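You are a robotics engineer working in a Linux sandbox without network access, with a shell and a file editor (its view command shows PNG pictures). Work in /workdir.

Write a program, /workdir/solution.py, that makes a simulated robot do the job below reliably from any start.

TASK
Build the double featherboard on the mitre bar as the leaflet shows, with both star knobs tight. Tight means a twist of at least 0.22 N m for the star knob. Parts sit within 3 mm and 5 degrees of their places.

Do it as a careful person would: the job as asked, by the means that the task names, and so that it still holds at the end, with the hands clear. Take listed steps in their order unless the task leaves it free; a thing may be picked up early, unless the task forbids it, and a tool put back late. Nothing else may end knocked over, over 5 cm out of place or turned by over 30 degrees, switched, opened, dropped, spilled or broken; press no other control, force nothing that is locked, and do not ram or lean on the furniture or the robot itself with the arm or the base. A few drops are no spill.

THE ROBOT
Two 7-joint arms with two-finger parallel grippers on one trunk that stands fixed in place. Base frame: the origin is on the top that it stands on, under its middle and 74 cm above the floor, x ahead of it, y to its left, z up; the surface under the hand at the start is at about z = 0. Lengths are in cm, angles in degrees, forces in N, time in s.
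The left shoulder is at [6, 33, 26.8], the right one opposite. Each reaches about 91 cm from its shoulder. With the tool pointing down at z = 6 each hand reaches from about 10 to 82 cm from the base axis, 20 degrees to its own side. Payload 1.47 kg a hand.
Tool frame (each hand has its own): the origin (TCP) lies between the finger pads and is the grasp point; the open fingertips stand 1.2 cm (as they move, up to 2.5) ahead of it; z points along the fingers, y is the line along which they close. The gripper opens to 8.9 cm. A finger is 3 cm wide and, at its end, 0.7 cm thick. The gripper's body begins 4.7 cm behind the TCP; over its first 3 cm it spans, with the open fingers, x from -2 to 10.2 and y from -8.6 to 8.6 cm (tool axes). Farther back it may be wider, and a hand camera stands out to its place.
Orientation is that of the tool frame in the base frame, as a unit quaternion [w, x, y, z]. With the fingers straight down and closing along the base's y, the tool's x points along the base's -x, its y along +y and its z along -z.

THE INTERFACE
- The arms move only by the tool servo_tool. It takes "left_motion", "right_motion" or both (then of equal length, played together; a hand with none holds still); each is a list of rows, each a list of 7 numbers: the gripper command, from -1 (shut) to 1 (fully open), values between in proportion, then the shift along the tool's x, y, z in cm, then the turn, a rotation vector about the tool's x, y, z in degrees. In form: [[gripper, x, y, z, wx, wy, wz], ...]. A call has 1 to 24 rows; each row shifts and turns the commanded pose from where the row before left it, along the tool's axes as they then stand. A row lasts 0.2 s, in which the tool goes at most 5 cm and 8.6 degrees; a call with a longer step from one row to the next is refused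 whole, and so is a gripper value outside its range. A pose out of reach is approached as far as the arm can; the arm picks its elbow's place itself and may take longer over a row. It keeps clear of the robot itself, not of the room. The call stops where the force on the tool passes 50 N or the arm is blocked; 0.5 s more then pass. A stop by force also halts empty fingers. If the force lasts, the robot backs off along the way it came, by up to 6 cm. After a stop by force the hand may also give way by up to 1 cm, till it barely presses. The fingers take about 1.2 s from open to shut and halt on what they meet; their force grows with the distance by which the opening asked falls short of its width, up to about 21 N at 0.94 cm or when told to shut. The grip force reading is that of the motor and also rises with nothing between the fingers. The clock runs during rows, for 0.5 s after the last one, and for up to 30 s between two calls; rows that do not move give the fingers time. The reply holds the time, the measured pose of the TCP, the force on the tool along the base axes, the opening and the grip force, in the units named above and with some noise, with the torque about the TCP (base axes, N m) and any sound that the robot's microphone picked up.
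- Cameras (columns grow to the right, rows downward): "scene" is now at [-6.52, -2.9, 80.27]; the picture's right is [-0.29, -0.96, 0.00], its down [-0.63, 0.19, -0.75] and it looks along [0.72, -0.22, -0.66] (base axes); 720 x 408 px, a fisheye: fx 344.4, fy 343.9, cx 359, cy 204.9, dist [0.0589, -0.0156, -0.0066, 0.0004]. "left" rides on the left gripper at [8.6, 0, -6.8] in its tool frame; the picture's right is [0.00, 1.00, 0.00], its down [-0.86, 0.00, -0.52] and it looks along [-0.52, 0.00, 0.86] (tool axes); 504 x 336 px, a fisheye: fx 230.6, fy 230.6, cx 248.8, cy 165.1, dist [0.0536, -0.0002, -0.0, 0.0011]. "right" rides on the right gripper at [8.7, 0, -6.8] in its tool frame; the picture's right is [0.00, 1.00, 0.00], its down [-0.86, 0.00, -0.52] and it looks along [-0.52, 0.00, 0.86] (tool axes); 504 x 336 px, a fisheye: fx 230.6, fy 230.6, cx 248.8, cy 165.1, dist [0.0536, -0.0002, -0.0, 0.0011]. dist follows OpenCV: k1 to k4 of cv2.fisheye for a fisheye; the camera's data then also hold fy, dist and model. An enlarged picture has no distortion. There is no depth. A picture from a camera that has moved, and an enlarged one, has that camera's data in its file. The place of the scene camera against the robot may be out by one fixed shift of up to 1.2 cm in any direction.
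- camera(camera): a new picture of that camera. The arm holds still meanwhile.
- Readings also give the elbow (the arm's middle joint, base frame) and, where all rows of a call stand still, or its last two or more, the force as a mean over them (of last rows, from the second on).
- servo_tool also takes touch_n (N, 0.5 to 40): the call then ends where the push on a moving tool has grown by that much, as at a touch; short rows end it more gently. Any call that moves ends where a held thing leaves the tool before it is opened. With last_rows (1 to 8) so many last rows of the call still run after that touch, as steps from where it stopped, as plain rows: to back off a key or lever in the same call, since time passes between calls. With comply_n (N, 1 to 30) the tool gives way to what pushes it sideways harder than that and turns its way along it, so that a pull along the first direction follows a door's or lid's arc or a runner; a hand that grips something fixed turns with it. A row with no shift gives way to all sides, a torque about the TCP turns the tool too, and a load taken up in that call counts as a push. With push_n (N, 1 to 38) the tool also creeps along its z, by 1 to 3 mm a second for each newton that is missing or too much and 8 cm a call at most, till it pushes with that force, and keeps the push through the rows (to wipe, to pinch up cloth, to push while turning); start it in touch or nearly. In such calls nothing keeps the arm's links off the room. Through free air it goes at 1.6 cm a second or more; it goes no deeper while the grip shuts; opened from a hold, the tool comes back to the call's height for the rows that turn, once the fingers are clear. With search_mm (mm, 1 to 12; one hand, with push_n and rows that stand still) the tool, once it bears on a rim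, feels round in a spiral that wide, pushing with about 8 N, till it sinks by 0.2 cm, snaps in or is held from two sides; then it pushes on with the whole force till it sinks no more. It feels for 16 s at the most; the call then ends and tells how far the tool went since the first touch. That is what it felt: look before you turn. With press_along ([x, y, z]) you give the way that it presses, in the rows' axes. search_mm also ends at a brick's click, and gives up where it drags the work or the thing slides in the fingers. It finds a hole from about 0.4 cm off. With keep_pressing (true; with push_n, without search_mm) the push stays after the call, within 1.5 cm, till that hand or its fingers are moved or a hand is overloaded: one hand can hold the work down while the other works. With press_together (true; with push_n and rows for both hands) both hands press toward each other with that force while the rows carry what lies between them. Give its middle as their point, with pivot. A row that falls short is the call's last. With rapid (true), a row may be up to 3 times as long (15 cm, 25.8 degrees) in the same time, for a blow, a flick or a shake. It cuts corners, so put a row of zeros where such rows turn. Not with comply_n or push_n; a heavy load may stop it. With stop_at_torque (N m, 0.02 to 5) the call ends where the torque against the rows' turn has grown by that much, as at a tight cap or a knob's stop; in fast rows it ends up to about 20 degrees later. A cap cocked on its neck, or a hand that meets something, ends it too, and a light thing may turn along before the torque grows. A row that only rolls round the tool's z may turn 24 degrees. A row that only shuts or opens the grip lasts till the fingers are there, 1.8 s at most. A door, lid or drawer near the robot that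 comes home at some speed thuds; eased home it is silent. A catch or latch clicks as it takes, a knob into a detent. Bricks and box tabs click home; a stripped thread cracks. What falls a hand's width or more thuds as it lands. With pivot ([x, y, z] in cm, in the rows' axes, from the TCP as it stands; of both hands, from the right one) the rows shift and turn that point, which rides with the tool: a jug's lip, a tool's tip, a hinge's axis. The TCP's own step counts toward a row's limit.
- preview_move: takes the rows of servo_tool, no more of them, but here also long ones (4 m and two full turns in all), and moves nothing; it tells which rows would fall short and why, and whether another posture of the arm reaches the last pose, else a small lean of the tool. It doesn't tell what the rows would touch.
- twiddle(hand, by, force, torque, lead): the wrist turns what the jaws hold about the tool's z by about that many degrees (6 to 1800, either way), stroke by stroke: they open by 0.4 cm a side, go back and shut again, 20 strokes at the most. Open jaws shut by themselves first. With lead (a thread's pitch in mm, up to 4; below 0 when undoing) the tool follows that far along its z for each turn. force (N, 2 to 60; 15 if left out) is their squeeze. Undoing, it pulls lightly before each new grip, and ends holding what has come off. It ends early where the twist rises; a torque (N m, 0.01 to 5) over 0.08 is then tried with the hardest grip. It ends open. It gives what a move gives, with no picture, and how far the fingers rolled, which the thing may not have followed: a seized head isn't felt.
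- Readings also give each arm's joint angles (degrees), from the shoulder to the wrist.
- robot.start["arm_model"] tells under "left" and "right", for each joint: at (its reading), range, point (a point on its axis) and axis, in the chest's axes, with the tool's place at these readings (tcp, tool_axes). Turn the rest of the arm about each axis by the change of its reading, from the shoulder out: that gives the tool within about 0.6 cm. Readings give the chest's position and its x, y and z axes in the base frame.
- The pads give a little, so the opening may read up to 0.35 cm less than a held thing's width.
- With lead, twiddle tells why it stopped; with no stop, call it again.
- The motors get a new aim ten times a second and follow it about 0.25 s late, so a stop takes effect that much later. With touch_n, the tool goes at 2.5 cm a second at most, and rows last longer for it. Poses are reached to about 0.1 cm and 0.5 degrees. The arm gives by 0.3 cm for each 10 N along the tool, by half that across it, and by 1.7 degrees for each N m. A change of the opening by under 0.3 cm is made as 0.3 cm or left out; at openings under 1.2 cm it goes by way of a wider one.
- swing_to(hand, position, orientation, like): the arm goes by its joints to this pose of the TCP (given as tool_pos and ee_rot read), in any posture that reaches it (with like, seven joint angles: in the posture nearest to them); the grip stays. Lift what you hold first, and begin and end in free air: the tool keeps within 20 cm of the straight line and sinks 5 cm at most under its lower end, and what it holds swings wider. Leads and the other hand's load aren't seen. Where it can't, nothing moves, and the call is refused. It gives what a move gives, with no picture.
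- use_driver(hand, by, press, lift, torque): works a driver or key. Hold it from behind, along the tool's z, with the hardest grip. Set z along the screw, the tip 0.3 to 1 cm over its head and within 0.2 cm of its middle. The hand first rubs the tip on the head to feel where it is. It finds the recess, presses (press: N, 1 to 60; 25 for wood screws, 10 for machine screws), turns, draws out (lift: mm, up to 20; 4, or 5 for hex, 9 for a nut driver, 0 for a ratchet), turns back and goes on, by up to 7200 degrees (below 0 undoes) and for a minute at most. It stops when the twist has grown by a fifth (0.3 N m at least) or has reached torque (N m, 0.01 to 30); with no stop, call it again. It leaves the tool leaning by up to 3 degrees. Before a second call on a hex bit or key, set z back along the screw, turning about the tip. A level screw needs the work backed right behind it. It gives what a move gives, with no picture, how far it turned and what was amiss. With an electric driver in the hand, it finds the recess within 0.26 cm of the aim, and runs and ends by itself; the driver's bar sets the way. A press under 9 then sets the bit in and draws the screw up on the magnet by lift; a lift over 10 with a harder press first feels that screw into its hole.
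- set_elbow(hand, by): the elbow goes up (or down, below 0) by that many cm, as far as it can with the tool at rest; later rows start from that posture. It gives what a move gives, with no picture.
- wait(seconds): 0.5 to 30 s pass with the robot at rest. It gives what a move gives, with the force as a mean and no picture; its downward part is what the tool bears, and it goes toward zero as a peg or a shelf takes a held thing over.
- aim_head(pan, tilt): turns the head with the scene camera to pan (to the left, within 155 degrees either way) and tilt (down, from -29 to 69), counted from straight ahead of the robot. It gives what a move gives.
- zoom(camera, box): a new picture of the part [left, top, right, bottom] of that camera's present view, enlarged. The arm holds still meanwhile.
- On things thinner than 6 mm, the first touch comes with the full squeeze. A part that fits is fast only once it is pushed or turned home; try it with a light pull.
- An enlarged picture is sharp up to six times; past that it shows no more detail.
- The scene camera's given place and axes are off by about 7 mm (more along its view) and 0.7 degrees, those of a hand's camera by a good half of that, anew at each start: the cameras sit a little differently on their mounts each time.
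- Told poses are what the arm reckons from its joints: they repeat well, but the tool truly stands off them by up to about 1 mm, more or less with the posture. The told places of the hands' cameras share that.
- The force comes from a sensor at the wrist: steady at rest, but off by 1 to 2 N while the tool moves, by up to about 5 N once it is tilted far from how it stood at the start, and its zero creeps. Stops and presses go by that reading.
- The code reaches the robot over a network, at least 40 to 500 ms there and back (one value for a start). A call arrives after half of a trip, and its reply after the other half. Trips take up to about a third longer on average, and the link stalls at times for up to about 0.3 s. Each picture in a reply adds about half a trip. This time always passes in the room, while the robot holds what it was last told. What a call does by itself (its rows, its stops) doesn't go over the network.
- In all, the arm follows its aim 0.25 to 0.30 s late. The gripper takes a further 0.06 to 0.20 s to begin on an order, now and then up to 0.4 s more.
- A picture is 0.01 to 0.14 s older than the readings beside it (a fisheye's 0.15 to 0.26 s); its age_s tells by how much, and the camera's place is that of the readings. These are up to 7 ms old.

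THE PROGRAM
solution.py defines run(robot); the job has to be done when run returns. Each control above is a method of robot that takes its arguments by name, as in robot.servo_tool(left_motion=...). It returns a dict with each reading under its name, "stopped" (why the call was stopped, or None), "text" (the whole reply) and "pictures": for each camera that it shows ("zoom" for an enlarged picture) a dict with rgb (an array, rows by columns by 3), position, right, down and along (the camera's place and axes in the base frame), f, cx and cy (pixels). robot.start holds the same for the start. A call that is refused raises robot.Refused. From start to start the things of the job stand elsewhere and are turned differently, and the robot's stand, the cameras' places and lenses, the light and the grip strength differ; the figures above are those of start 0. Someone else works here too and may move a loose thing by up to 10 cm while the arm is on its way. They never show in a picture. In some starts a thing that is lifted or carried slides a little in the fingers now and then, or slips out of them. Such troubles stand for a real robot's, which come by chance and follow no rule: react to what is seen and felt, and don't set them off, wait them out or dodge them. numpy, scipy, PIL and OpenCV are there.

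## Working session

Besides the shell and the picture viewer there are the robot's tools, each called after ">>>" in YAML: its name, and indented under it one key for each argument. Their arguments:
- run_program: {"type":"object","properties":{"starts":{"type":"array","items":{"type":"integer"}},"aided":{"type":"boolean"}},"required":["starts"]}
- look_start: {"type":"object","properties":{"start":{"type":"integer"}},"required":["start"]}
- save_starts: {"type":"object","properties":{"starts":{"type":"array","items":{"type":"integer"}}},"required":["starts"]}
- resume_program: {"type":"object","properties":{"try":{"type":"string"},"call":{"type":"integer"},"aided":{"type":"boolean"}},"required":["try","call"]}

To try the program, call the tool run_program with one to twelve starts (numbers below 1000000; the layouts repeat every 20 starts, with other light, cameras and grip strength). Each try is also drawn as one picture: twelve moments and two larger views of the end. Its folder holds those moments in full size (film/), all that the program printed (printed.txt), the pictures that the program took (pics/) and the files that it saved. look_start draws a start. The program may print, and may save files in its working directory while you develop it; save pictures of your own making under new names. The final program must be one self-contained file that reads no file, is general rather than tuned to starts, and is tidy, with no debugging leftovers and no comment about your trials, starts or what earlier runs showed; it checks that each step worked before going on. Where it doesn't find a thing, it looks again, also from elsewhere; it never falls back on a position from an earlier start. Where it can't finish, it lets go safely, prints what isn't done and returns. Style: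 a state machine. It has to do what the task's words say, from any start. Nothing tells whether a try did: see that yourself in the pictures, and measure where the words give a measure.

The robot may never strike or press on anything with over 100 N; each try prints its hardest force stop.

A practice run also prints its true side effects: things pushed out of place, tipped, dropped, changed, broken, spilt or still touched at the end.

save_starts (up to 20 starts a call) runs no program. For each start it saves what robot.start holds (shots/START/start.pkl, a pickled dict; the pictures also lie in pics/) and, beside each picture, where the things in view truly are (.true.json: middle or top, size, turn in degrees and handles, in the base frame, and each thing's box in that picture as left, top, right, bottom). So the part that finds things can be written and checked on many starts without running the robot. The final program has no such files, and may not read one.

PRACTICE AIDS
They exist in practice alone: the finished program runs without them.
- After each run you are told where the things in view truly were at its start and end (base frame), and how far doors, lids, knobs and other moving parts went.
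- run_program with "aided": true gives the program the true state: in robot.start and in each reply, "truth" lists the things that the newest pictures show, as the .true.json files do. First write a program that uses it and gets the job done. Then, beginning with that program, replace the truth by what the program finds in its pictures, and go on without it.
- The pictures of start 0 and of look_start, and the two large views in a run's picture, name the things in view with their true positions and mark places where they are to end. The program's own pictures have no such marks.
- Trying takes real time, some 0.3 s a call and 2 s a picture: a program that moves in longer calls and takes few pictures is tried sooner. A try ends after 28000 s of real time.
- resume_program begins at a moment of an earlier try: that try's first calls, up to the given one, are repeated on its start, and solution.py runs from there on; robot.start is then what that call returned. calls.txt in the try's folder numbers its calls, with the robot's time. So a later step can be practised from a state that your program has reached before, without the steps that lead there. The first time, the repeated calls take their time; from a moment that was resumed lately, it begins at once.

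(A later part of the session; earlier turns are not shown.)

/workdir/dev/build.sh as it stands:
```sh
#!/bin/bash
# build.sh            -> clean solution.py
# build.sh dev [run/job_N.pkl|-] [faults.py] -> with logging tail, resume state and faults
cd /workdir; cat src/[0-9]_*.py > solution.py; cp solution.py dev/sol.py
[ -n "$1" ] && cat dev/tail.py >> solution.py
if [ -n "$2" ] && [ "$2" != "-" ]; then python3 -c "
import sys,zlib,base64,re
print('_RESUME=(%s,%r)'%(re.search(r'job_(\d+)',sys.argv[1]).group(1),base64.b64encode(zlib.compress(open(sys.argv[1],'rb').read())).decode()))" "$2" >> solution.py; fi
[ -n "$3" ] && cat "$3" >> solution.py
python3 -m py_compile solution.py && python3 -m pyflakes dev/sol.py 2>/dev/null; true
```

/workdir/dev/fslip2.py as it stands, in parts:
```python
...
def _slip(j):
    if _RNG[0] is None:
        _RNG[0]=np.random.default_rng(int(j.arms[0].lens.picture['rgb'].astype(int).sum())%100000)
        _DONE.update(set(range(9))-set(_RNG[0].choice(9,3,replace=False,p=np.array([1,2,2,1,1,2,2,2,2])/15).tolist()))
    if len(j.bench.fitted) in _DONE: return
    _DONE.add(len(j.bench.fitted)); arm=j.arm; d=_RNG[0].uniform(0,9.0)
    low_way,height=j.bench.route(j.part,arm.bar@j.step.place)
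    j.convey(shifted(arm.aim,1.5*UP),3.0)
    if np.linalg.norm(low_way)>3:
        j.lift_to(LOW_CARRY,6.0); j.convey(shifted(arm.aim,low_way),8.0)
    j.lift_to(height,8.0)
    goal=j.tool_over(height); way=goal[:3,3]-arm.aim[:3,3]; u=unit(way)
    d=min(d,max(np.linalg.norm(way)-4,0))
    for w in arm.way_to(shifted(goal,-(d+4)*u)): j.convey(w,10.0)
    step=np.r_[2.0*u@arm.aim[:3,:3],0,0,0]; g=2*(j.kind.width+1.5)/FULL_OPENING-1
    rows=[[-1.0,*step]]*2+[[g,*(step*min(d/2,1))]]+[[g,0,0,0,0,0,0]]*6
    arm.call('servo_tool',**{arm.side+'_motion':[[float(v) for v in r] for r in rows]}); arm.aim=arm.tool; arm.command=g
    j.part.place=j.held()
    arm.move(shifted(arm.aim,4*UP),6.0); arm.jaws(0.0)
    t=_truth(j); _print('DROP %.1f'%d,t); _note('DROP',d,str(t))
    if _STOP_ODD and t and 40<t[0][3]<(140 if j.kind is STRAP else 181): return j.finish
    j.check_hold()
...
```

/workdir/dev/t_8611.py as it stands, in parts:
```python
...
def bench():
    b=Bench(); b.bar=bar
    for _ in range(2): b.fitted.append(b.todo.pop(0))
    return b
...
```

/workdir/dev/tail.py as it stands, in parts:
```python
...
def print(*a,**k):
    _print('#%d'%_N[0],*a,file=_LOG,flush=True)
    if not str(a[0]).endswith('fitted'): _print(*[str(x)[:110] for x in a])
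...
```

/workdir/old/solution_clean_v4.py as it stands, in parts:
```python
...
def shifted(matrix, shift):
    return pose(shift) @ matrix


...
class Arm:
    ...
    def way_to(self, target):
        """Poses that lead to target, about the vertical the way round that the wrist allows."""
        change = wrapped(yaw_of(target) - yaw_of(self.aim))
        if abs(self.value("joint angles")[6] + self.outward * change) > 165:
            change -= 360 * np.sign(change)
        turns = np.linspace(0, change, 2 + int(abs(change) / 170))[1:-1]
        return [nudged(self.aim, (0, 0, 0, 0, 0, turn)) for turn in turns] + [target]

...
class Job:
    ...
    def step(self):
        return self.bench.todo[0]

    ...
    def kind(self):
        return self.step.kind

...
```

```bash
cd /workdir; python3 - <<'EOF'
s=open('dev/fslip2.py').read()
s=s.replace("_DONE.update(set(range(9))-set(_RNG[0].choice(9,3,replace=False,p=np.array([1,2,2,1,1,2,2,2,2])/15).tolist()))","_DONE.update((0,3,4))")
s=s.replace("    d=min(d,max(np.linalg.norm(way)-4,0))\n","    d=(_RNG[0].uniform(9.5,13.5)+np.sign(u[1])*j.step.y)/max(abs(u[1]),0.3)\n    d=max(d,0)\n")
s=s.replace("for w in arm.way_to(shifted(goal,-(d+4)*u))","for w in arm.way_to(shifted(goal,-(d+2)*u))").replace("rows=[[-1.0,*step]]*2+[[g,*(step*min(d/2,1))]]","rows=[[-1.0,*step]]+[[g,*(step*0.3)]]")
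s=s.replace("_print('DROP %.1f'%d,t)","_print('DROP',j.kind.name[:6],[(np.round(np.array(x[1])-j.bench.bar[:3,3]*(1,1,0),1).tolist(),x[3]) for x in t if abs(x[1][1]-j.bench.bar[1,3])<17 and abs(abs(x[1][1]-j.bench.bar[1,3])-4.5)>0.4])")
open('dev/fend.py','w').write(s)
EOF
dev/build.sh dev - dev/fend.py
```

```text
(no output)
```

>>> run_program:
  starts: [8700,8703,8708,8714,8701,8711]
  aided: true

```text
start 8700: the program ran to its end; ended at 1461 s after 701 calls; force stops 0; side effects: none; picture: runs/070_start8700/film.png
truly, at the start (base frame, cm): walnut comb middle [41.8, 26.3, 2.8], turned -86.0 degrees; maple comb middle [41.7, -22.9, 2.8], turned -93.0 degrees; clamp strap middle [40.5, 2.0, 3.2], turned -90.0 degrees; spacer middle [31.5, 22.0, 3.1], turned -90.0 degrees; thick washer middle [25.0, 22.0, 3.3], turned -90.0 degrees; spacer middle [31.5, 28.0, 3.1], turned -90.0 degrees; thick washer middle [25.0, 28.0, 3.3], turned -90.0 degrees; star knob middle [29.5, -18.0, 3.4], turned -90.0 degrees; star knob middle [29.5, -25.5, 3.4], turned -90.0 degrees; featherboard leaflet middle [63.6, 7.9, 13.3], turned -88.0 degrees; featherboard kit board middle [34.5, 2.0, 1.8], turned -90.0 degrees; mitre bar middle [28.5, 2.0, 6.1], turned -90.0 degrees
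truly, at the end (base frame, cm): walnut comb middle [29.7, 1.3, 3.7], turned -89.0 degrees; maple comb middle [29.6, 1.3, 7.5], turned -89.0 degrees; clamp strap middle [28.5, 2.1, 8.7], turned -89.0 degrees; spacer middle [28.4, 6.6, 5.6], turned 23.0 degrees; thick washer middle [28.6, -2.4, 9.2], turned -20.0 degrees; spacer middle [28.5, -2.5, 5.6], turned -89.0 degrees; thick washer middle [28.4, 6.6, 9.2], turned 23.0 degrees; star knob middle [28.4, 6.5, 10.8], turned 35.0 degrees; star knob middle [28.6, -2.5, 10.8], turned -89.0 degrees; mitre bar middle [28.5, 2.0, 6.1], turned -89.0 degrees; featherboard kit board middle [34.5, 2.0, 1.8], turned -90.0 degrees; featherboard leaflet middle [63.6, 7.9, 13.3], turned -88.0 degrees
DROP spacer []
the spacer slipped in the fingers or out of them
the spacer is no longer where it was
the spacer has to be stood up
DROP spacer [([5.0, 14.5, 3.2], 90)]
the spacer slipped in the fingers or out of them
the spacer has to be stood up
DROP thick  [([-2.4, 12.5, 2.1], 0)]
the thick washer slipped in the fingers or out of them
the fingers did not get hold of the thick washer
the thick washer has moved
DROP thick  [([-0.9, 10.7, 3.0], 6)]
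the thick washer slipped in the fingers or out of them
DROP star k [([-0.3, -13.3, 3.5], 58)]
the star knob slipped in the fingers or out of them
the star knob has to be stood up
DROP star k [([0.2, -10.0, 4.4], 6)]
the star knob slipped in the fingers or out of them
the featherboard is built
max left elbow y 52.42

start 8703: the program ran to its end; ended at 908 s after 521 calls; force stops 0; side effects: none; picture: runs/070_start8703/film.png
truly, at the start (base frame, cm): walnut comb middle [41.8, 31.3, 2.8], turned -86.0 degrees; maple comb middle [41.7, -17.9, 2.8], turned -93.0 degrees; clamp strap middle [40.5, 7.0, 3.2], turned -90.0 degrees; spacer middle [31.5, 27.0, 3.1], turned -90.0 degrees; thick washer middle [25.0, 27.0, 3.3], turned -90.0 degrees; spacer middle [31.5, 33.0, 3.1], turned -90.0 degrees; thick washer middle [25.0, 33.0, 3.3], turned -90.0 degrees; star knob middle [29.5, -13.0, 3.4], turned -90.0 degrees; star knob middle [29.5, -20.5, 3.4], turned -90.0 degrees; featherboard leaflet middle [62.8, 8.5, 13.3], turned -90.0 degrees; featherboard kit board middle [34.5, 7.0, 1.8], turned -90.0 degrees; mitre bar middle [28.5, 7.0, 6.1], turned -90.0 degrees
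truly, at the end (base frame, cm): walnut comb middle [29.7, 6.2, 3.7], turned -90.0 degrees; maple comb middle [29.7, 6.2, 7.5], turned -90.0 degrees; clamp strap middle [28.5, 7.1, 8.7], turned -90.0 degrees; spacer middle [28.5, 2.6, 5.6], turned -105.0 degrees; thick washer middle [28.5, 2.5, 9.3], turned -113.0 degrees; spacer middle [28.6, 11.5, 5.6], turned 53.0 degrees; thick washer middle [17.1, 20.3, 0.2], turned -52.0 degrees; star knob middle [29.5, -13.0, 3.4], turned -90.0 degrees; star knob middle [29.5, -20.5, 3.4], turned -90.0 degrees; mitre bar middle [28.5, 7.0, 6.1], turned -90.0 degrees; featherboard kit board middle [34.5, 7.0, 1.8], turned -90.0 degrees; featherboard leaflet middle [62.8, 8.5, 13.3], turned -90.0 degrees
DROP spacer []
the spacer slipped in the fingers or out of them
the spacer has moved
DROP spacer []
the spacer slipped in the fingers or out of them
the spacer has moved
DROP thick  [([-3.8, 9.4, 2.1], 0)]
the thick washer slipped in the fingers or out of them
DROP thick  [([-1.2, 10.6, 3.0], 7)]
the thick washer slipped in the fingers or out of them
the thick washer slipped in the fingers or out of them
the thick washer has moved
the left hand cannot get at the thick washer
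the left hand cannot get at the thick washer
the left hand cannot get at the thick washer
the left hand cannot get at the thick washer
the left hand cannot get at the thick washer
the left hand cannot get at the thick washer
the left hand cannot get at the thick washer
the left hand cannot get at the thick washer
the left hand cannot get at the thick washer
the left hand cannot get at the thick washer
the left hand cannot get at the thick washer
the left hand cannot get at the thick washer
not done: thick washer, star knob, star knob
max left elbow y 39.2

start 8708: the program ran to its end; ended at 1289 s after 718 calls; force stops 0; side effects: none; picture: runs/070_start8708/film.png
truly, at the start (base frame, cm): walnut comb middle [41.7, 16.3, 2.8], turned -86.0 degrees; maple comb middle [41.7, -32.8, 2.8], turned -93.0 degrees; clamp strap middle [40.5, -8.0, 3.2], turned -90.0 degrees; spacer middle [31.5, 12.0, 3.1], turned -90.0 degrees; thick washer middle [25.0, 12.0, 3.3], turned -90.0 degrees; spacer middle [31.5, 18.0, 3.1], turned -90.0 degrees; thick washer middle [25.0, 18.0, 3.3], turned -90.0 degrees; star knob middle [29.5, -28.0, 3.4], turned -90.0 degrees; star knob middle [29.5, -35.5, 3.4], turned -90.0 degrees; mitre bar middle [28.5, -8.0, 6.1], turned -90.0 degrees; featherboard leaflet middle [63.1, -6.7, 13.3], turned -86.0 degrees; featherboard kit board middle [34.5, -8.0, 1.8], turned -90.0 degrees
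truly, at the end (base frame, cm): walnut comb middle [29.7, -8.8, 3.7], turned -91.0 degrees; maple comb middle [29.7, -8.7, 7.5], turned -91.0 degrees; clamp strap middle [28.5, -7.9, 8.7], turned -91.0 degrees; spacer middle [28.5, -12.4, 5.6], turned 127.0 degrees; thick washer middle [28.5, -12.4, 9.2], turned -91.0 degrees; spacer middle [28.6, -3.4, 5.6], turned -6.0 degrees; thick washer middle [28.5, -3.4, 9.2], turned 22.0 degrees; star knob middle [28.6, -3.4, 10.8], turned 97.0 degrees; star knob middle [28.4, -12.4, 10.8], turned 96.0 degrees; mitre bar middle [28.5, -7.9, 6.1], turned -91.0 degrees; featherboard kit board middle [34.5, -8.0, 1.8], turned -90.0 degrees; featherboard leaflet middle [63.1, -6.7, 13.3], turned -86.0 degrees
DROP spacer [([7.4, 11.0, 3.2], 90)]
the spacer slipped in the fingers or out of them
the spacer is no longer where it was
the spacer has to be stood up
DROP spacer []
the spacer slipped in the fingers or out of them
the spacer has moved
DROP thick  [([-5.8, 9.3, 2.1], 180)]
the thick washer slipped in the fingers or out of them
the thick washer has moved
DROP thick  [([-0.9, 10.4, 3.1], 0)]
the thick washer slipped in the fingers or out of them
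the thick washer slipped in the fingers or out of them
the thick washer has moved
DROP star k [([-7.4, -10.4, 3.7], 90)]
the star knob slipped in the fingers or out of them
the star knob has moved
the star knob has to be stood up
the star knob has to be stood up
DROP star k [([0.1, -10.3, 4.3], 0)]
the star knob slipped in the fingers or out of them
the featherboard is built
max left elbow y 32.6

start 8714: the program ran to its end; ended at 1119 s after 591 calls; force stops 0; side effects: none; picture: runs/070_start8714/film.png
truly, at the start (base frame, cm): walnut comb middle [41.7, 11.3, 2.8], turned -86.0 degrees; maple comb middle [41.7, -37.8, 2.8], turned -93.0 degrees; clamp strap middle [40.5, -13.0, 3.2], turned -90.0 degrees; spacer middle [31.5, 7.0, 3.1], turned -90.0 degrees; thick washer middle [25.0, 7.0, 3.3], turned -90.0 degrees; spacer middle [31.5, 13.0, 3.1], turned -90.0 degrees; thick washer middle [25.0, 13.0, 3.3], turned -90.0 degrees; star knob middle [29.5, -33.0, 3.4], turned -90.0 degrees; star knob middle [29.5, -40.5, 3.4], turned -90.0 degrees; mitre bar middle [28.5, -13.0, 6.1], turned -90.0 degrees; featherboard kit board middle [34.5, -13.0, 1.8], turned -90.0 degrees; featherboard leaflet middle [63.4, -14.9, 13.3], turned -92.0 degrees
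truly, at the end (base frame, cm): walnut comb middle [29.7, -13.8, 3.7], turned -91.0 degrees; maple comb middle [29.7, -13.8, 7.5], turned -90.0 degrees; clamp strap middle [28.5, -13.0, 8.7], turned -90.0 degrees; spacer middle [28.6, -8.5, 5.6], turned 36.0 degrees; thick washer middle [25.9, -4.1, 2.1], turned -114.0 degrees; spacer middle [28.5, -17.5, 5.6], turned -90.0 degrees; thick washer middle [25.0, 13.0, 3.3], turned -90.0 degrees; star knob middle [29.5, -33.0, 3.4], turned -90.0 degrees; star knob middle [29.5, -40.5, 3.4], turned -90.0 degrees; mitre bar middle [28.6, -13.0, 6.1], turned -90.0 degrees; featherboard kit board middle [34.5, -13.0, 1.8], turned -90.0 degrees; featherboard leaflet middle [63.4, -14.9, 13.3], turned -92.0 degrees
DROP spacer [([5.0, 13.0, 3.2], 90)]
the spacer slipped in the fingers or out of them
the spacer does not lie as it seemed
the spacer has moved
the spacer is no longer where it was
the spacer is no longer where it was
the spacer is no longer where it was
the spacer has moved
the spacer does not lie as it seemed
the spacer has moved
the spacer is no longer where it was
no loose spacer is in sight
the spacer has to be stood up
DROP spacer [([4.4, 11.3, 3.1], 180)]
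the spacer slipped in the fingers or out of them
DROP thick  [([-2.6, 9.9, 2.6], 25)]
the thick washer slipped in the fingers or out of them
the fingers did not get hold of the thick washer
the fingers did not get hold of the thick washer
the left hand cannot get at the thick washer
the left hand cannot get at the thick washer
the left hand cannot get at the thick washer
the left hand cannot get at the thick washer
the left hand cannot get at the thick washer
the left hand cannot get at the thick washer
the left hand cannot get at the thick washer
the left hand cannot get at the thick washer
the left hand cannot get at the thick washer
the left hand cannot get at the thick washer
the left hand cannot get at the thick washer
the left hand cannot get at the thick washer
not done: thick washer, thick washer, star knob, star knob
max left elbow y 33.72

start 8701: the program ran to its end; ended at 1445 s after 736 calls; force stops 0; side effects: none; picture: runs/070_start8701/film.png
truly, at the start (base frame, cm): walnut comb middle [41.7, 21.3, 2.8], turned -86.0 degrees; maple comb middle [41.7, -27.8, 2.8], turned -93.0 degrees; clamp strap middle [40.5, -3.0, 3.2], turned -90.0 degrees; spacer middle [31.5, 17.0, 3.1], turned -90.0 degrees; thick washer middle [25.0, 17.0, 3.3], turned -90.0 degrees; spacer middle [31.5, 23.0, 3.1], turned -90.0 degrees; thick washer middle [25.0, 23.0, 3.3], turned -90.0 degrees; star knob middle [29.5, -23.0, 3.4], turned -90.0 degrees; star knob middle [29.5, -30.5, 3.4], turned -90.0 degrees; mitre bar middle [28.5, -3.0, 6.1], turned -90.0 degrees; featherboard kit board middle [34.5, -3.0, 1.8], turned -90.0 degrees; featherboard leaflet middle [64.1, 7.0, 13.3], turned -91.0 degrees
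truly, at the end (base frame, cm): walnut comb middle [29.7, -3.9, 3.7], turned -90.0 degrees; maple comb middle [29.7, -3.8, 7.5], turned -90.0 degrees; clamp strap middle [28.5, -3.0, 8.7], turned -90.0 degrees; spacer middle [28.5, -7.5, 5.6], turned -68.0 degrees; thick washer middle [6.5, 1.9, 0.2], turned -45.0 degrees; spacer middle [28.6, 1.5, 5.6], turned 86.0 degrees; thick washer middle [28.6, -7.5, 9.3], turned -90.0 degrees; star knob middle [29.5, -23.0, 3.4], turned -90.0 degrees; star knob middle [29.5, -30.5, 3.4], turned -90.0 degrees; mitre bar middle [28.5, -3.0, 6.1], turned -90.0 degrees; featherboard kit board middle [34.5, -3.0, 1.8], turned -90.0 degrees; featherboard leaflet middle [64.1, 7.0, 13.3], turned -91.0 degrees
DROP spacer [([5.3, 8.9, 3.1], 180)]
the spacer slipped in the fingers or out of them
the spacer is no longer where it was
DROP spacer []
the spacer slipped in the fingers or out of them
the spacer has moved
the spacer does not lie as it seemed
the spacer has moved
DROP thick  [([-2.5, 12.7, 2.1], 0)]
the thick washer slipped in the fingers or out of them
the thick washer slipped in the fingers or out of them
the thick washer is no longer where it was
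the fingers did not get hold of the thick washer
the fingers did not get hold of the thick washer
the fingers did not get hold of the thick washer
the fingers did not get hold of the thick washer
the thick washer is no longer where it was
the thick washer has moved
the right arm fell short: out of reach
the thick washer does not lie as it seemed
the right arm fell short: out of reach
the right arm fell short: out of reach
the thick washer has moved
the right arm fell short: out of reach
the thick washer has moved
the right arm fell short: out of reach
the thick washer has moved
not done: thick washer, star knob, star knob
max left elbow y 35.42

start 8711: the program ran to its end; ended at 1294 s after 604 calls; force stops 0; side effects: none; picture: runs/070_start8711/film.png
truly, at the start (base frame, cm): walnut comb middle [41.7, 21.3, 2.8], turned -86.0 degrees; maple comb middle [41.7, -27.8, 2.8], turned -93.0 degrees; clamp strap middle [40.5, -3.0, 3.2], turned -90.0 degrees; spacer middle [31.5, 17.0, 3.1], turned -90.0 degrees; thick washer middle [25.0, 17.0, 3.3], turned -90.0 degrees; spacer middle [31.5, 23.0, 3.1], turned -90.0 degrees; thick washer middle [25.0, 23.0, 3.3], turned -90.0 degrees; star knob middle [29.5, -23.0, 3.4], turned -90.0 degrees; star knob middle [29.5, -30.5, 3.4], turned -90.0 degrees; featherboard kit board middle [34.5, -3.0, 1.8], turned -90.0 degrees; featherboard leaflet middle [63.3, -0.6, 13.3], turned -91.0 degrees; mitre bar middle [28.5, -3.0, 6.1], turned -90.0 degrees
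truly, at the end (base frame, cm): walnut comb middle [29.7, -3.6, 3.7], turned -89.0 degrees; maple comb middle [29.6, -3.7, 7.5], turned -89.0 degrees; clamp strap middle [28.5, -2.9, 8.7], turned -89.0 degrees; spacer middle [28.6, -7.4, 5.6], turned -49.0 degrees; thick washer middle [28.6, -7.4, 9.2], turned -150.0 degrees; spacer middle [28.4, 1.6, 5.6], turned -131.0 degrees; thick washer middle [28.4, 1.6, 9.2], turned 63.0 degrees; star knob middle [28.4, 1.6, 10.8], turned 95.0 degrees; star knob middle [28.6, -7.4, 10.8], turned -146.0 degrees; mitre bar middle [28.5, -2.9, 6.1], turned -89.0 degrees; featherboard kit board middle [34.5, -3.0, 1.8], turned -90.0 degrees; featherboard leaflet middle [63.3, -0.6, 13.3], turned -91.0 degrees
DROP spacer [([2.9, 13.0, 3.1], 0)]
the spacer slipped in the fingers or out of them
DROP spacer []
the spacer slipped in the fingers or out of them
the spacer has moved
DROP thick  [([-2.3, 12.0, 2.1], 0)]
the thick washer slipped in the fingers or out of them
DROP thick  [([-1.0, 10.8, 3.0], 6)]
the thick washer slipped in the fingers or out of them
DROP star k [([0.5, -11.5, 4.2], 0)]
the star knob slipped in the fingers or out of them
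DROP star k [([4.9, -11.6, 3.7], 90)]
the star knob slipped in the fingers or out of them
the star knob has moved
the star knob has to be stood up
the featherboard is built
max left elbow y 33.2
```

```bash
cd /workdir; cat dev/show.sh; for s in 8703 8708 8701; do echo "== $s"; awk '/DROP/{n++} n==4||(n==3&&"'$s'"=="8701")' runs/070_start$s/log.txt | cut -c1-210 | head -34; done
```

```text
#!/bin/bash
# compact log of a run
d=$(ls -d /workdir/runs/$1* | head -1)
grep -v "resting <.*\[[-0-9.]*\]$\|studs <\| held <\| sunk \|> carry\|> grasp\|> lower\|> enter\|> approach\|> verify\|> recover\|> choose\|calibrated" $d/log.txt | sed "s/{'fallen': True}/F/; s/-0\.0 /0 /g; s/ 0\.0 / 0 /g; s/|0\.0 /|0 /g" | cut -c1-${2:-170}
== 8703
  #382 DROP 6.77 [('thick ', [28.5, 2.5, 9.3], -113.0, 0), ('thick ', [27.3, 17.6, 3.0], -57.0, 7)]
#382 the thick washer slipped in the fingers or out of them
#382 > recover 
#384 > verify 
  #391 studs <28.50 6.98 2.00|0.0 0.0 0.0> True [-4.50 4.50] 0.78
  #392 verify <0.06 0.03 0.01|0.0 0.0 -0.0> 0.23 absent: [0.00]
#392 > choose thick washer
  #393 studs <28.52 6.99 2.00|0.0 0.0 -0.2> True [-4.50 4.50] 0.77
#393 > approach 
  #397 loose  [thick <27.23 17.64 3.17|0.0 0.0 0.0> m0.94 t1.89]
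  #397 resting <27.30 17.51 2.80|0.0 0.0 -0.0> [0.97]
  #397 resting <27.43 17.29 2.54|-27.6 16.3 117.5> [0.93]
  #397 resting <27.38 17.29 2.54|-19.5 15.0 88.9> [0.93]
  #397 resting <27.42 17.28 2.51|-25.1 15.0 103.2> [0.93]
  #397 resting <27.36 17.30 2.54|-17.0 15.2 74.2> [0.92]
  #397 resting <27.45 17.30 2.54|-28.7 14.7 132.2> [0.94]
  #397 resting <27.41 17.28 2.52|-25.1 15.1 103.2> [0.93]
  #397 resting <27.38 17.29 2.54|-19.5 15.1 88.9> [0.93]
  #397 resting <27.44 17.31 2.54|-28.6 14.7 132.2> [0.93]
  #397 resting <27.44 17.34 2.56|-27.4 11.8 147.5> [0.94]
  #397 resting <27.43 17.29 2.54|-27.5 16.3 117.5> [0.93]
  #397 resting <27.45 17.38 2.60|-29.1 9.2 162.3> [0.94]
  #397 resting <27.38 17.29 2.54|-19.4 15.1 88.9> [0.93]
  #397 resting <27.45 17.38 2.60|-29.2 9.1 162.3> [0.94]
  #397 resting <27.43 17.29 2.54|-27.6 16.3 117.5> [0.93]
  #397 resting <27.35 17.30 2.55|-16.9 15.2 74.2> [0.92]
  #397 resting <27.44 17.34 2.56|-27.7 11.8 147.4> [0.94]
  #397 resting <27.41 17.28 2.52|-25.0 15.0 103.2> [0.93]
  #397 resting <29.42 16.38 3.23|-20.1 20.9 88.3> [0.22]
  #397 resting <29.48 16.31 3.28|-29.1 10.8 132.5> [0.23]
  #397 resting <28.84 16.69 3.20|8.9 27.0 -44.0> [0.23]
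  #397 resting <28.79 16.68 3.28|9.2 26.1 -29.5> [0.24]
  #397 resting <29.39 16.27 3.26|-16.7 19.8 73.9> [0.20]
  #397 resting <29.51 16.50 3.28|35.7 1.6 -161.5> [0.24]
== 8708
  #420 DROP 6.87 [('thick ', [28.5, -12.4, 9.3], -91.0, 180), ('thick ', [27.6, 2.4, 3.1], -104.0, 0)]
#420 the thick washer slipped in the fingers or out of them
#420 > recover 
#422 > verify 
  #429 studs <28.52 -7.93 2.00|0.0 0.0 -0.2> True [-4.50 4.50] 0.78
  #430 verify <0.01 0.01 0.00|0.0 0.0 0.0> 0.18 absent: [0.00]
#430 > choose thick washer
  #431 studs <28.51 -7.93 2.00|0.0 0.0 -0.1> True [-4.50 4.50] 0.74
#431 > approach 
  #435 loose  [thick <27.60 2.33 3.05|0.0 0.0 0.0> m0.92 t2.11]
  #435 resting <27.32 2.44 2.46|4.6 25.6 -0.2> [0.90]
  #435 resting <27.32 2.42 2.38|0.9 22.2 14.7> [0.91]
  #435 resting <27.34 2.49 2.48|5.7 28.3 -43.9> [0.90]
  #435 resting <27.41 2.49 2.55|9.7 21.8 -59.1> [0.91]
  #435 resting <27.42 2.51 2.49|11.8 20.2 -73.9> [0.88]
  #435 resting <27.53 2.37 2.80|0.0 0.0 -0.0> [0.93]
  #435 resting <29.27 1.32 2.53|-41.6 0.4 175.1> [0.32]
  #435 resting <29.29 1.30 2.58|-40.1 3.5 160.5> [0.32]
  #435 resting <29.24 1.34 2.67|35.2 4.1 -161.5> [0.27]
  #435 resting <29.21 1.34 2.40|-34.2 7.4 146.7> [0.30]
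  #435 resting <29.19 1.36 2.67|31.2 8.0 -147.2> [0.24]
  #435 resting <29.20 1.32 2.53|-31.0 8.1 132.4> [0.23]
  #435 resting <27.33 2.49 2.47|5.7 28.2 -43.9> [0.91]
  #435 resting <27.41 2.49 2.53|9.7 22.0 -59.1> [0.91]
  #435 resting <27.36 2.46 2.60|6.3 29.4 -29.3> [0.89]
  #435 resting <27.42 2.51 2.48|11.8 20.3 -73.9> [0.88]
  #435 resting <27.53 2.37 2.80|0.0 0.0 -0.0> [0.93]
  #435 resting <27.34 2.46 2.56|7.5 28.4 -14.8> [0.89]
  #435 resting <27.53 2.37 2.80|0.0 0.0 0.0> [0.93]
  #435 resting <27.53 2.29 3.16|-0.7 23.6 14.7> [0.82]
  #435 resting <27.57 2.26 3.24|-3.0 21.6 29.6> [0.84]
  #435 resting <27.41 2.44 2.84|7.4 32.0 -29.1> [0.86]
  #435 resting <27.47 2.44 2.91|9.0 27.1 -44.0> [0.87]
  #435 resting <27.43 2.38 2.86|4.1 25.7 -0.2> [0.84]
== 8701
  #330 DROP 18.04 [('thick ', [26.0, 9.7, 2.1], -91.0, 0), ('thick ', [25.0, 23.0, 3.3], -90.0, 0)]
#330 the thick washer slipped in the fingers or out of them
#330 > recover 
#332 > verify 
  #339 studs <28.61 -3.05 2.00|0.0 0.0 -0.1> True [-4.50 4.50] 0.80
  #340 verify <0.03 -0.04 0.00|0.0 0.0 -0.0> 0.33 absent: [0.00]
#340 > choose thick washer
  #341 studs <28.61 -3.05 2.00|0.0 0.0 -0.2> True [-4.50 4.50] 0.81
#341 > approach 
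  #345 loose  [thick <26.39 9.57 3.17|0.0 0.0 0.0> m0.90 t1.76]
  #345 resting <25.98 9.75 2.16|1.9 25.5 -14.7> [0.97]
  #345 resting <25.94 9.81 1.95|7.9 31.2 -29.2> [0.98]
  #345 resting <26.09 9.72 2.00|0.0 0.0 -0.0> [0.93]
  #345 resting <25.98 9.81 2.07|9.6 27.0 -44.0> [0.97]
  #345 resting <26.13 9.77 2.34|13.9 24.5 -58.8> [0.97]
  #345 resting <26.22 9.74 2.52|15.3 21.3 -73.8> [0.95]
  #345 resting <26.09 9.72 2.00|0.0 0.0 0.0> [0.93]
  #345 loose {'fallen': True} [thick <26.39 9.57 3.17|0.0 0.0 0.0> m0.90 t1.76]
  #351 resting <26.27 9.58 2.80|0.0 0.0 -0.0> [0.88 0.25]
  #351 resting <26.07 9.75 2.00|0.0 0.0 -0.0> [0.96 0.84]
#351 > grasp 
  #358 held <0.86 0.00 2.48|0.2 0.0 -149.7> <0.85 -0.00 2.52|0.0 0.0 -149.7> 0.79 thick  ref
#358 > carry 
#361 the thick washer slipped in the fingers or out of them
#361 > recover 
#363 > verify 
  #370 studs <28.59 -3.09 2.00|0.0 0.0 -0.2> True [-4.50 4.50] 0.80
  #371 verify <0.03 -0.06 0.00|0.0 0.0 0.0> 0.32 absent: [0.00]
#371 > choose thick washer
  #377 studs <28.52 -2.97 2.00|0.0 0.0 -0.1> True [-4.50 4.50] 0.78
#377 > approach 
  #381 loose  []
  #381 resting <29.91 -7.56 2.82|-0.0 0.1 0.0> [0.18]
  #381 resting <29.91 -7.56 2.81|0.0 0.1 0.0> [0.18]
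```

```bash
cd /workdir; f(){ awk -v a=$2 -v b=$3 '{n=$1; gsub("#","",n)} n+0>=a && n+0<=b' runs/070_start$1/log.txt | grep -v "resting <.*\[[-0-9.]*\]$" | cut -c1-200; }; t(){ awk -v a=$2 -v b=$3 '$1+0>=a && $1+0<=b {p=1} $1+0>b {p=0} p' runs/070_start$1/trace.txt | sed -E "s/truth.*\('thick washer', (\[[^]]*\], [-0-9.]+, [0-9]+)\).*\('thick washer', (\[[^]]*\], [-0-9.]+, [0-9]+)\).*/W \1 W \2/; s/ e [-0-9.]+ j4.* g / g /" | cut -c1-190; }; echo == 8703; f 8703 398 425;  t 8703 401 416; echo == 8708; f 8708 436 455; t 8708 440 456; echo == 8701; t 8701 349 363
```

```text
== 8703
  #403 resting <27.25 17.60 2.93|0.0 0.0 -0.0> [0.80 0.82]
  #403 resting <27.36 17.50 2.80|0.0 0.0 -0.0> [0.91 0.77]
#403 > grasp 
  #403 grasp_for <26.95 17.91 5.17|3.9 -9.5 45.0> 4.00
  #407 held <0.05 -0.00 2.48|3.9 9.4 44.9> <-0.25 0.02 2.54|0.6 4.9 44.9> 0.81 thick  ref
#407 > carry 
#409 the thick washer slipped in the fingers or out of them
#409 > recover 
#411 > verify 
  #420 studs <28.49 6.97 2.00|0.0 0.0 -0.1> True [-4.50 4.50] 0.80
  #421 verify <0.03 0.00 0.01|0.0 0.0 -0.0> 0.22 absent: [0.00]
#421 > choose thick washer
  #422 studs <28.49 6.97 2.00|0.0 0.0 -0.2> True [-4.50 4.50] 0.81
#422 > approach 
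401 servo_tool left 588.0 [26.52, 18.38, 8.94] F [0.0, 0.3, 0.0] T [-0.04, 0.01, -0.02] w 4.03 g 0.0  
402 servo_tool left 589.0 [26.52, 18.38, 8.94] F [0.0, 0.5, -0.1] T [-0.08, 0.01, -0.02] w 4.03 g 0.1  
403 zoom {'camera': 'left', 'box': [223, 158, 275, 201]}
   W [28.5, 2.5, 9.3], -113.0, 0 W [27.3, 17.6, 3.0], -57.0, 7
404 servo_tool left 590.5 [26.54, 18.37, 8.7] F [-0.1, 0.3, 0.1] T [-0.04, -0.01, 0.0] w 4.03 g 0.0  
405 servo_tool left 592.9 [27.01, 17.88, 5.29] F [0.0, 0.4, -0.2] T [-0.06, 0.01, -0.01] w 4.03 g 0.1  
406 servo_tool left 594.3 [27.02, 17.91, 5.38] F [0.0, 2.0, 2.6] T [0.0, -0.02, 0.0] w 2.25 g 22.9  
407 zoom {'camera': 'left', 'box': [217, 187, 281, 238]}
   W [28.5, 2.5, 9.3], -113.0, 0 W [27.4, 17.5, 3.1], -69.0, 5
408 servo_tool left 595.8 [26.99, 17.92, 6.75] F [-0.2, 0.5, -0.4] T [-0.08, -0.03, -0.03] w 2.25 g 23.0  
409 servo_tool left 597.4 [26.94, 17.96, 14.26] F [-0.4, -0.1, 0.0] T [0.01, -0.04, -0.01] w 0.0 g 13.0 stopped in row 5 (left hand): the held thing left the tool; the commanded pose is now 
410 servo_tool left 598.6 [26.94, 17.95, 14.25] F [-0.2, 0.2, -0.2] T [-0.04, -0.02, -0.01] w 0.0 g 16.3  
411 servo_tool left 600.2 [26.94, 17.95, 14.26] F [-0.3, 0.3, -0.2] T [-0.05, -0.03, -0.01] w 0.0 g 16.7  
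412 servo_tool left 601.5 [26.94, 17.95, 14.25] F [-0.2, 0.3, -0.1] T [-0.06, -0.03, -0.01] w 1.2 g 0.1  
413 servo_tool left 602.3 [26.94, 17.95, 14.25] F [-0.2, 0.4, -0.2] T [-0.06, -0.02, -0.02] w 1.2 g 0.1  
414 servo_tool left 603.3 [26.92, 17.96, 16.02] F [0.1, 0.5, -0.1] T [-0.08, 0.02, -0.02] w 1.2 g 0.0  
415 servo_tool left 605.4 [26.94, 17.95, 16.03] F [0.1, 0.5, 0.0] T [-0.08, 0.02, -0.02] w 8.88 g 0.1  
416 servo_tool left 606.4 [26.88, 18.0, 20.0] F [0.1, 0.5, -0.2] T [-0.08, 0.03, -0.02] w 8.88 g 0.0  
== 8708
  #441 resting <27.68 2.34 2.93|0.0 0.0 -0.0> [0.74 0.61]
  #441 resting <27.33 2.50 2.00|0.0 0.0 -0.0> [0.81 0.13]
#441 > grasp 
  #445 held <-0.00 0.00 2.49|0.1 -0.1 74.9> <-0.02 0.01 2.52|0.3 0.1 74.9> 0.52 thick  ref
#445 > carry 
#449 the thick washer slipped in the fingers or out of them
#449 > recover 
#451 > verify 
440 servo_tool left 622.8 [27.63, 2.35, 8.95] F [0.5, 0.2, 0.0] T [-0.03, 0.07, -0.01] w 4.03 g 0.0  
441 zoom {'camera': 'left', 'box': [219, 145, 277, 195]}
   W [28.5, -12.4, 9.3], -91.0, 180 W [27.6, 2.4, 3.1], -104.0, 0
442 servo_tool left 624.1 [27.73, 2.33, 8.91] F [0.3, 0.4, -0.1] T [-0.06, 0.04, -0.01] w 4.03 g 0.1  
443 servo_tool left 626.5 [27.67, 2.35, 5.39] F [0.5, 0.2, 0.1] T [-0.03, 0.07, 0.0] w 4.03 g 0.0  
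444 servo_tool left 627.7 [27.69, 2.35, 5.42] F [0.8, 0.3, 1.0] T [0.0, 0.03, 0.0] w 2.21 g 20.7  
445 zoom {'camera': 'left', 'box': [212, 175, 283, 232]}
   W [28.5, -12.4, 9.2], -91.0, 180 W [27.7, 2.4, 3.0], -97.0, 0
446 servo_tool left 629.0 [27.66, 2.35, 6.85] F [0.5, 0.2, -0.1] T [-0.03, 0.08, -0.01] w 2.21 g 21.2  
447 servo_tool left 630.6 [27.66, 2.35, 14.34] F [0.5, 0.1, -0.1] T [-0.02, 0.08, -0.01] w 2.21 g 21.1  
448 servo_tool left 633.8 [27.68, 2.37, 14.33] F [0.5, 0.1, -0.1] T [-0.02, 0.07, -0.01] w 2.21 g 20.9  
449 servo_tool left 636.9 [28.5, -3.48, 14.34] F [0.2, 0.3, 0.1] T [-0.05, 0.04, 0.0] w 0.0 g 15.2 stopped in row 13 (left hand): the held thing left the tool; the commanded pose is now the 
450 servo_tool left 638.1 [28.5, -3.48, 14.33] F [0.2, 0.3, 0.0] T [-0.05, 0.04, 0.0] w 0.0 g 14.9  
451 servo_tool left 639.7 [28.5, -3.48, 14.33] F [0.2, 0.4, 0.1] T [-0.06, 0.03, -0.01] w 0.0 g 15.4  
452 servo_tool left 640.9 [28.5, -3.47, 14.32] F [0.3, 0.3, 0.1] T [-0.05, 0.05, -0.01] w 1.2 g 0.0  
453 servo_tool left 641.6 [28.5, -3.48, 14.32] F [0.3, 0.4, 0.2] T [-0.07, 0.05, 0.0] w 1.2 g 0.1  
454 servo_tool left 642.6 [28.47, -3.45, 16.1] F [0.3, 0.5, 0.1] T [-0.07, 0.05, -0.01] w 1.2 g 0.1  
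455 servo_tool left 644.4 [28.46, -3.44, 16.08] F [0.4, 0.4, -0.1] T [-0.06, 0.06, -0.01] w 8.88 g 0.0  
456 servo_tool left 645.4 [28.47, -7.94, 16.06] F [0.4, 0.1, 0.4] T [-0.03, 0.06, -0.01] w 8.88 g 0.1  
== 8701
349 servo_tool left 518.9 [26.39, 9.57, 8.75] F [0.2, -0.6, 0.0] T [0.08, 0.03, -0.01] w 3.97 g 0.1  
350 servo_tool left 520.1 [26.41, 9.56, 8.79] F [0.3, -0.6, 0.1] T [0.08, 0.04, -0.01] w 3.97 g 0.0  
351 zoom {'camera': 'left', 'box': [221, 158, 276, 206]}
   W [26.0, 9.7, 2.1], -91.0, 0 W [25.0, 23.0, 3.3], -90.0, 0
352 servo_tool left 522.4 [26.44, 9.57, 20.09] F [0.3, -0.2, -0.5] T [0.02, 0.05, -0.01] w 3.97 g 0.1  
353 swing_to left 523.6 [25.27, 10.19, 19.99] F [0.7, -0.4, 0.5] T [0.05, 0.1, -0.01] w 3.97 g 0.1  
354 servo_tool left 524.7 [25.24, 10.23, 15.0] F [-0.1, 0.0, -0.5] T [-0.01, 0.01, -0.01] w 3.97 g 0.1  
355 servo_tool left 528.4 [25.29, 10.26, 7.96] F [-0.1, -0.5, -0.1] T [0.06, -0.01, -0.01] w 3.97 g 0.1  
356 servo_tool left 530.8 [25.29, 10.18, 4.41] F [0.4, -0.2, 0.0] T [0.01, 0.05, -0.01] w 3.97 g 0.2  
357 servo_tool left 532.3 [25.32, 10.17, 4.48] F [0.8, 0.5, 2.4] T [0.09, -0.05, 0.01] w 2.19 g 27.9  
358 zoom {'camera': 'left', 'box': [213, 172, 286, 233]}
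   W [26.0, 9.7, 2.1], -97.0, 0 W [25.0, 23.0, 3.3], -90.0, 0
359 servo_tool left 533.8 [25.24, 10.21, 5.95] F [0.1, -0.3, 0.3] T [0.04, 0.02, -0.02] w 2.19 g 17.2  
360 servo_tool left 535.7 [25.24, 10.19, 14.23] F [-0.1, -0.3, -0.2] T [0.03, -0.02, -0.02] w 2.19 g 27.6  
361 servo_tool left 538.2 [28.67, -6.75, 14.27] F [0.2, 0.0, 0.2] T [-0.02, 0.03, -0.01] w 0.0 g 22.9 stopped in row 9 (left hand): the held thing left the tool; the commanded pose is now th
362 servo_tool left 539.4 [28.67, -6.74, 14.25] F [0.3, -0.3, -0.1] T [0.04, 0.05, -0.01] w 0.0 g 23.1  
363 servo_tool left 541.1 [28.67, -6.74, 14.26] F [0.3, -0.2, -0.1] T [0.02, 0.05, -0.01] w 0.0 g 22.1  
```

```bash
cd /workdir; cat > dev/t_wash.py <<'EOF'
import glob,re,os
rows=[]
for d in sorted(glob.glob('/workdir/runs/0[2-9]*')):
    if not os.path.exists(d+'/log.txt') or not os.path.exists(d+'/trace.txt'): continue
    T={}
    for l in open(d+'/trace.txt'):
        m=re.match(r'(\d+) servo_tool (\w+) [\d.]+ \[(.*?)\] F \[(.*?)\] T .* w ([\d.]+) .* g ([\d.]+)(.*)',l)
        if m: T[int(m[1])]=(m[2],eval(m[3]),eval(m[4]),float(m[5]),float(m[6]),m[7])
    L=open(d+'/log.txt').read().split('\n')
    for i,l in enumerate(L):
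        m=re.match(r'\s+#(\d+) held <(.*?)> <(.*?)> ([\d.]+) thick\s+ref',l)
        if not m: continue
        n=int(m[1]); t=T.get(n-1)
        if not t: continue
        out='?'
        for k in L[i+1:]:
            if 'DROP' in k: out='forced'; break
            if 'slipped' in k or 'not sit' in k or 'swung' in k: out='LOST '+k[:60]; break
            if '> verify' in k or '> set_down' in k: out='ok'; break
        rows.append((d[-13:],n,t[1][2],t[2][2],t[3],t[4],m[3],out))
nom=[r for r in rows if float(r[6].split()[2].split('|')[0])<2.3]
print(len(nom),'deep grasps; lost:',[r for r in nom if r[7].startswith('LOST')], min(r[4] for r in nom),max(r[4] for r in nom))
for r in rows:
    if r not in nom: print(*r)
EOF
python3 dev/t_wash.py
```

```text
171 deep grasps; lost: [('ns/023_start0', 437, 5.31, 0.0, 2.39, 20.7, '-0.15 0.05 2.15|-0.2 0.3 -90.2', 'LOST #447 the thick washer slipped in the fingers or out of them'), ('ns/023_start0', 526, 5.23, -0.1, 2.29, 20.5, '-0.24 0.05 2.15|-9.6 7.0 -104.9', 'LOST #536 the thick washer slipped in the fingers or out of them'), ('ns/025_start0', 541, 5.25, 0.1, 2.39, 21.1, '-0.15 0.05 2.12|0.2 0.1 -90.2', 'LOST #551 the thick washer slipped in the fingers or out of them'), ('ns/028_start0', 262, 5.24, 0.3, 2.39, 21.0, '-0.16 0.06 2.10|0.1 0.7 -90.2', 'LOST #272 the thick washer slipped in the fingers or out of them')] 2.16 2.42
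ns/023_start0 491 11.87 0.2 2.2 21.2 1.19 -0.00 2.59|13.4 1.4 164.8 ok
ns/028_start0 358 11.63 0.2 2.39 20.8 -0.14 -0.04 2.54|-0.0 0.4 89.6 LOST #366 the thick washer slipped in the fingers or out of them
ns/028_start0 445 10.87 0.2 2.29 20.5 0.87 0.06 2.53|-0.7 0.5 -45.2 ok
ns/029_start0 365 4.5 -0.1 2.39 20.3 0.01 -0.04 2.56|0.1 -0.1 164.9 ok
ns/030_start0 302 4.46 0.2 2.39 20.9 0.04 -0.04 2.55|0.2 0.0 164.9 ok
034_start5203 320 4.49 -0.8 2.21 27.8 -0.04 0.00 2.53|0.1 -0.0 164.9 ok
035_start5203 233 5.43 0.3 2.24 28.0 0.01 0.06 2.34|-10.9 5.4 -119.9 ok
035_start5203 264 5.47 0.1 2.24 28.1 -0.15 0.06 2.39|5.3 -9.4 -60.0 ok
035_start5223 297 5.47 -0.3 2.19 23.8 -0.21 0.07 2.33|5.3 -9.5 -60.0 ok
035_start5225 368 5.5 0.4 2.21 26.0 -0.09 -0.01 2.42|-9.7 7.3 -104.6 ok
/040_start109 470 4.47 2.0 2.39 28.0 -0.09 0.03 2.52|-0.0 0.2 -90.2 ok
040_start5203 271 5.46 0.0 2.24 27.5 -0.20 0.04 2.30|5.5 -8.8 -59.8 ok
/041_start109 465 4.47 0.5 2.39 27.6 -0.06 0.02 2.53|-0.1 0.3 -89.9 ok
041_start5203 267 5.43 0.1 2.24 28.1 -0.02 0.02 2.35|-11.0 6.1 -119.9 ok
041_start5203 305 5.45 0.1 2.24 28.4 -0.03 0.02 2.30|4.9 -9.0 -59.7 ok
041_start6317 474 4.66 3.2 2.24 27.6 -0.18 -0.04 2.65|-0.4 19.8 -0.9 ok
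042_start7400 264 5.46 0.5 2.32 27.6 -0.09 0.01 2.33|-8.9 7.4 -104.3 ok
042_start7403 232 5.46 -0.1 2.25 24.0 -0.11 0.06 2.34|-9.1 6.4 -104.7 ok
042_start7403 263 5.46 0.1 2.25 24.0 -0.16 0.06 2.34|4.7 -8.1 -60.0 ok
042_start7405 263 5.43 0.3 2.27 19.7 0.00 0.01 2.31|-9.6 6.6 -104.7 ok
051_start7500 419 11.63 0.2 2.23 28.0 0.03 0.02 2.49|-0.5 -0.6 15.1 ok
051_start7501 386 4.49 -0.2 2.35 28.2 -0.95 0.04 2.50|-0.1 -0.0 -0.1 ok
051_start7504 301 11.68 0.9 2.41 28.1 -0.03 -0.00 2.59|0.4 0.4 -0.2 LOST #302 the thick washer slipped in the fingers or out of them
051_start7504 329 11.62 0.2 2.41 28.1 -0.08 -0.00 2.56|0.2 -0.2 -0.2 ok
051_start7505 330 11.59 1.4 2.2 21.1 0.16 0.00 2.51|0.3 -0.0 15.3 ok
051_start7505 365 5.38 0.0 2.33 20.7 -0.03 -0.01 2.31|-9.2 7.5 -104.7 forced
051_start7505 418 11.64 0.6 2.25 20.7 0.84 -0.00 2.56|0.2 -0.1 135.0 ok
054_start7506 456 5.4 0.7 2.24 26.2 -0.05 0.03 2.31|0.6 1.4 74.9 ok
055_start7501 484 5.42 1.5 2.35 28.1 -0.95 0.01 2.50|0.1 -0.1 104.8 ok
058_start7600 441 5.46 -0.1 2.23 21.1 0.05 0.00 2.32|-8.9 7.5 -104.7 ok
058_start7601 542 5.4 1.1 2.25 27.6 0.06 -0.04 2.54|0.6 0.6 75.3 ok
058_start7603 274 5.49 0.3 2.32 27.9 -0.02 0.01 2.37|-8.2 8.2 -104.5 forced
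058_start7603 357 5.45 0.7 2.32 28.3 0.02 0.01 2.36|5.2 -8.9 -60.0 forced
058_start7608 271 4.48 0.4 2.2 27.8 -0.10 -0.01 2.52|0.6 -0.5 0.1 ok
058_start7634 279 11.62 1.3 2.32 28.3 -0.07 0.00 2.53|-0.0 0.1 14.9 ok
059_start7700 323 5.43 -0.4 2.31 27.9 -0.01 -0.00 2.38|-9.5 7.0 -104.6 ok
060_start7705 263 5.45 0.4 2.28 28.2 -0.08 0.01 2.35|-9.7 6.0 -104.9 ok
063_start7800 262 5.37 0.2 2.18 27.9 -0.02 0.01 2.31|-9.4 7.1 -104.8 forced
063_start7800 296 5.47 2.4 2.38 28.1 -0.93 0.00 2.62|-0.1 0.4 75.0 ok
063_start7802 530 4.47 0.7 2.39 21.9 0.04 -0.01 2.50|0.3 0.1 -90.0 ok
063_start7803 298 11.61 2.7 2.35 23.6 -0.90 0.03 2.54|-0.0 -0.0 30.1 ok
063_start7810 421 11.61 2.6 2.32 27.8 -0.04 -0.00 2.56|-0.0 0.2 15.2 ok
070_start8700 428 4.46 1.4 2.21 27.7 -0.02 -0.01 2.49|-0.0 0.1 -14.9 ok
070_start8700 457 5.47 -0.1 2.31 27.9 -0.04 0.00 2.32|-9.0 7.4 -104.8 forced
070_start8700 490 5.33 3.4 2.21 27.8 -0.80 -0.01 2.43|-4.1 -4.6 59.8 ok
070_start8701 358 4.48 2.4 2.19 27.9 0.85 -0.00 2.52|0.0 0.0 -149.7 LOST #361 the thick washer slipped in the fingers or out of them
070_start8703 344 4.48 0.9 2.21 23.0 -0.93 0.03 2.49|-0.2 0.4 -0.0 ok
070_start8703 407 5.38 2.6 2.25 22.9 -0.25 0.02 2.54|0.6 4.9 44.9 LOST #409 the thick washer slipped in the fingers or out of them
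070_start8708 382 4.48 1.5 2.39 20.9 0.83 0.02 2.53|-0.1 0.2 -90.1 ok
070_start8708 445 5.42 1.0 2.21 20.7 -0.02 0.01 2.52|0.3 0.1 74.9 LOST #449 the thick washer slipped in the fingers or out of them
070_start8708 486 4.49 0.7 2.21 20.7 0.03 0.01 2.55|0.2 0.2 -0.1 ok
070_start8711 336 4.49 1.4 2.33 24.3 -0.06 -0.00 2.53|-0.1 -0.0 -150.2 ok
070_start8711 402 5.28 0.6 2.33 24.0 -0.95 0.01 2.36|-0.6 -0.9 59.7 ok
```

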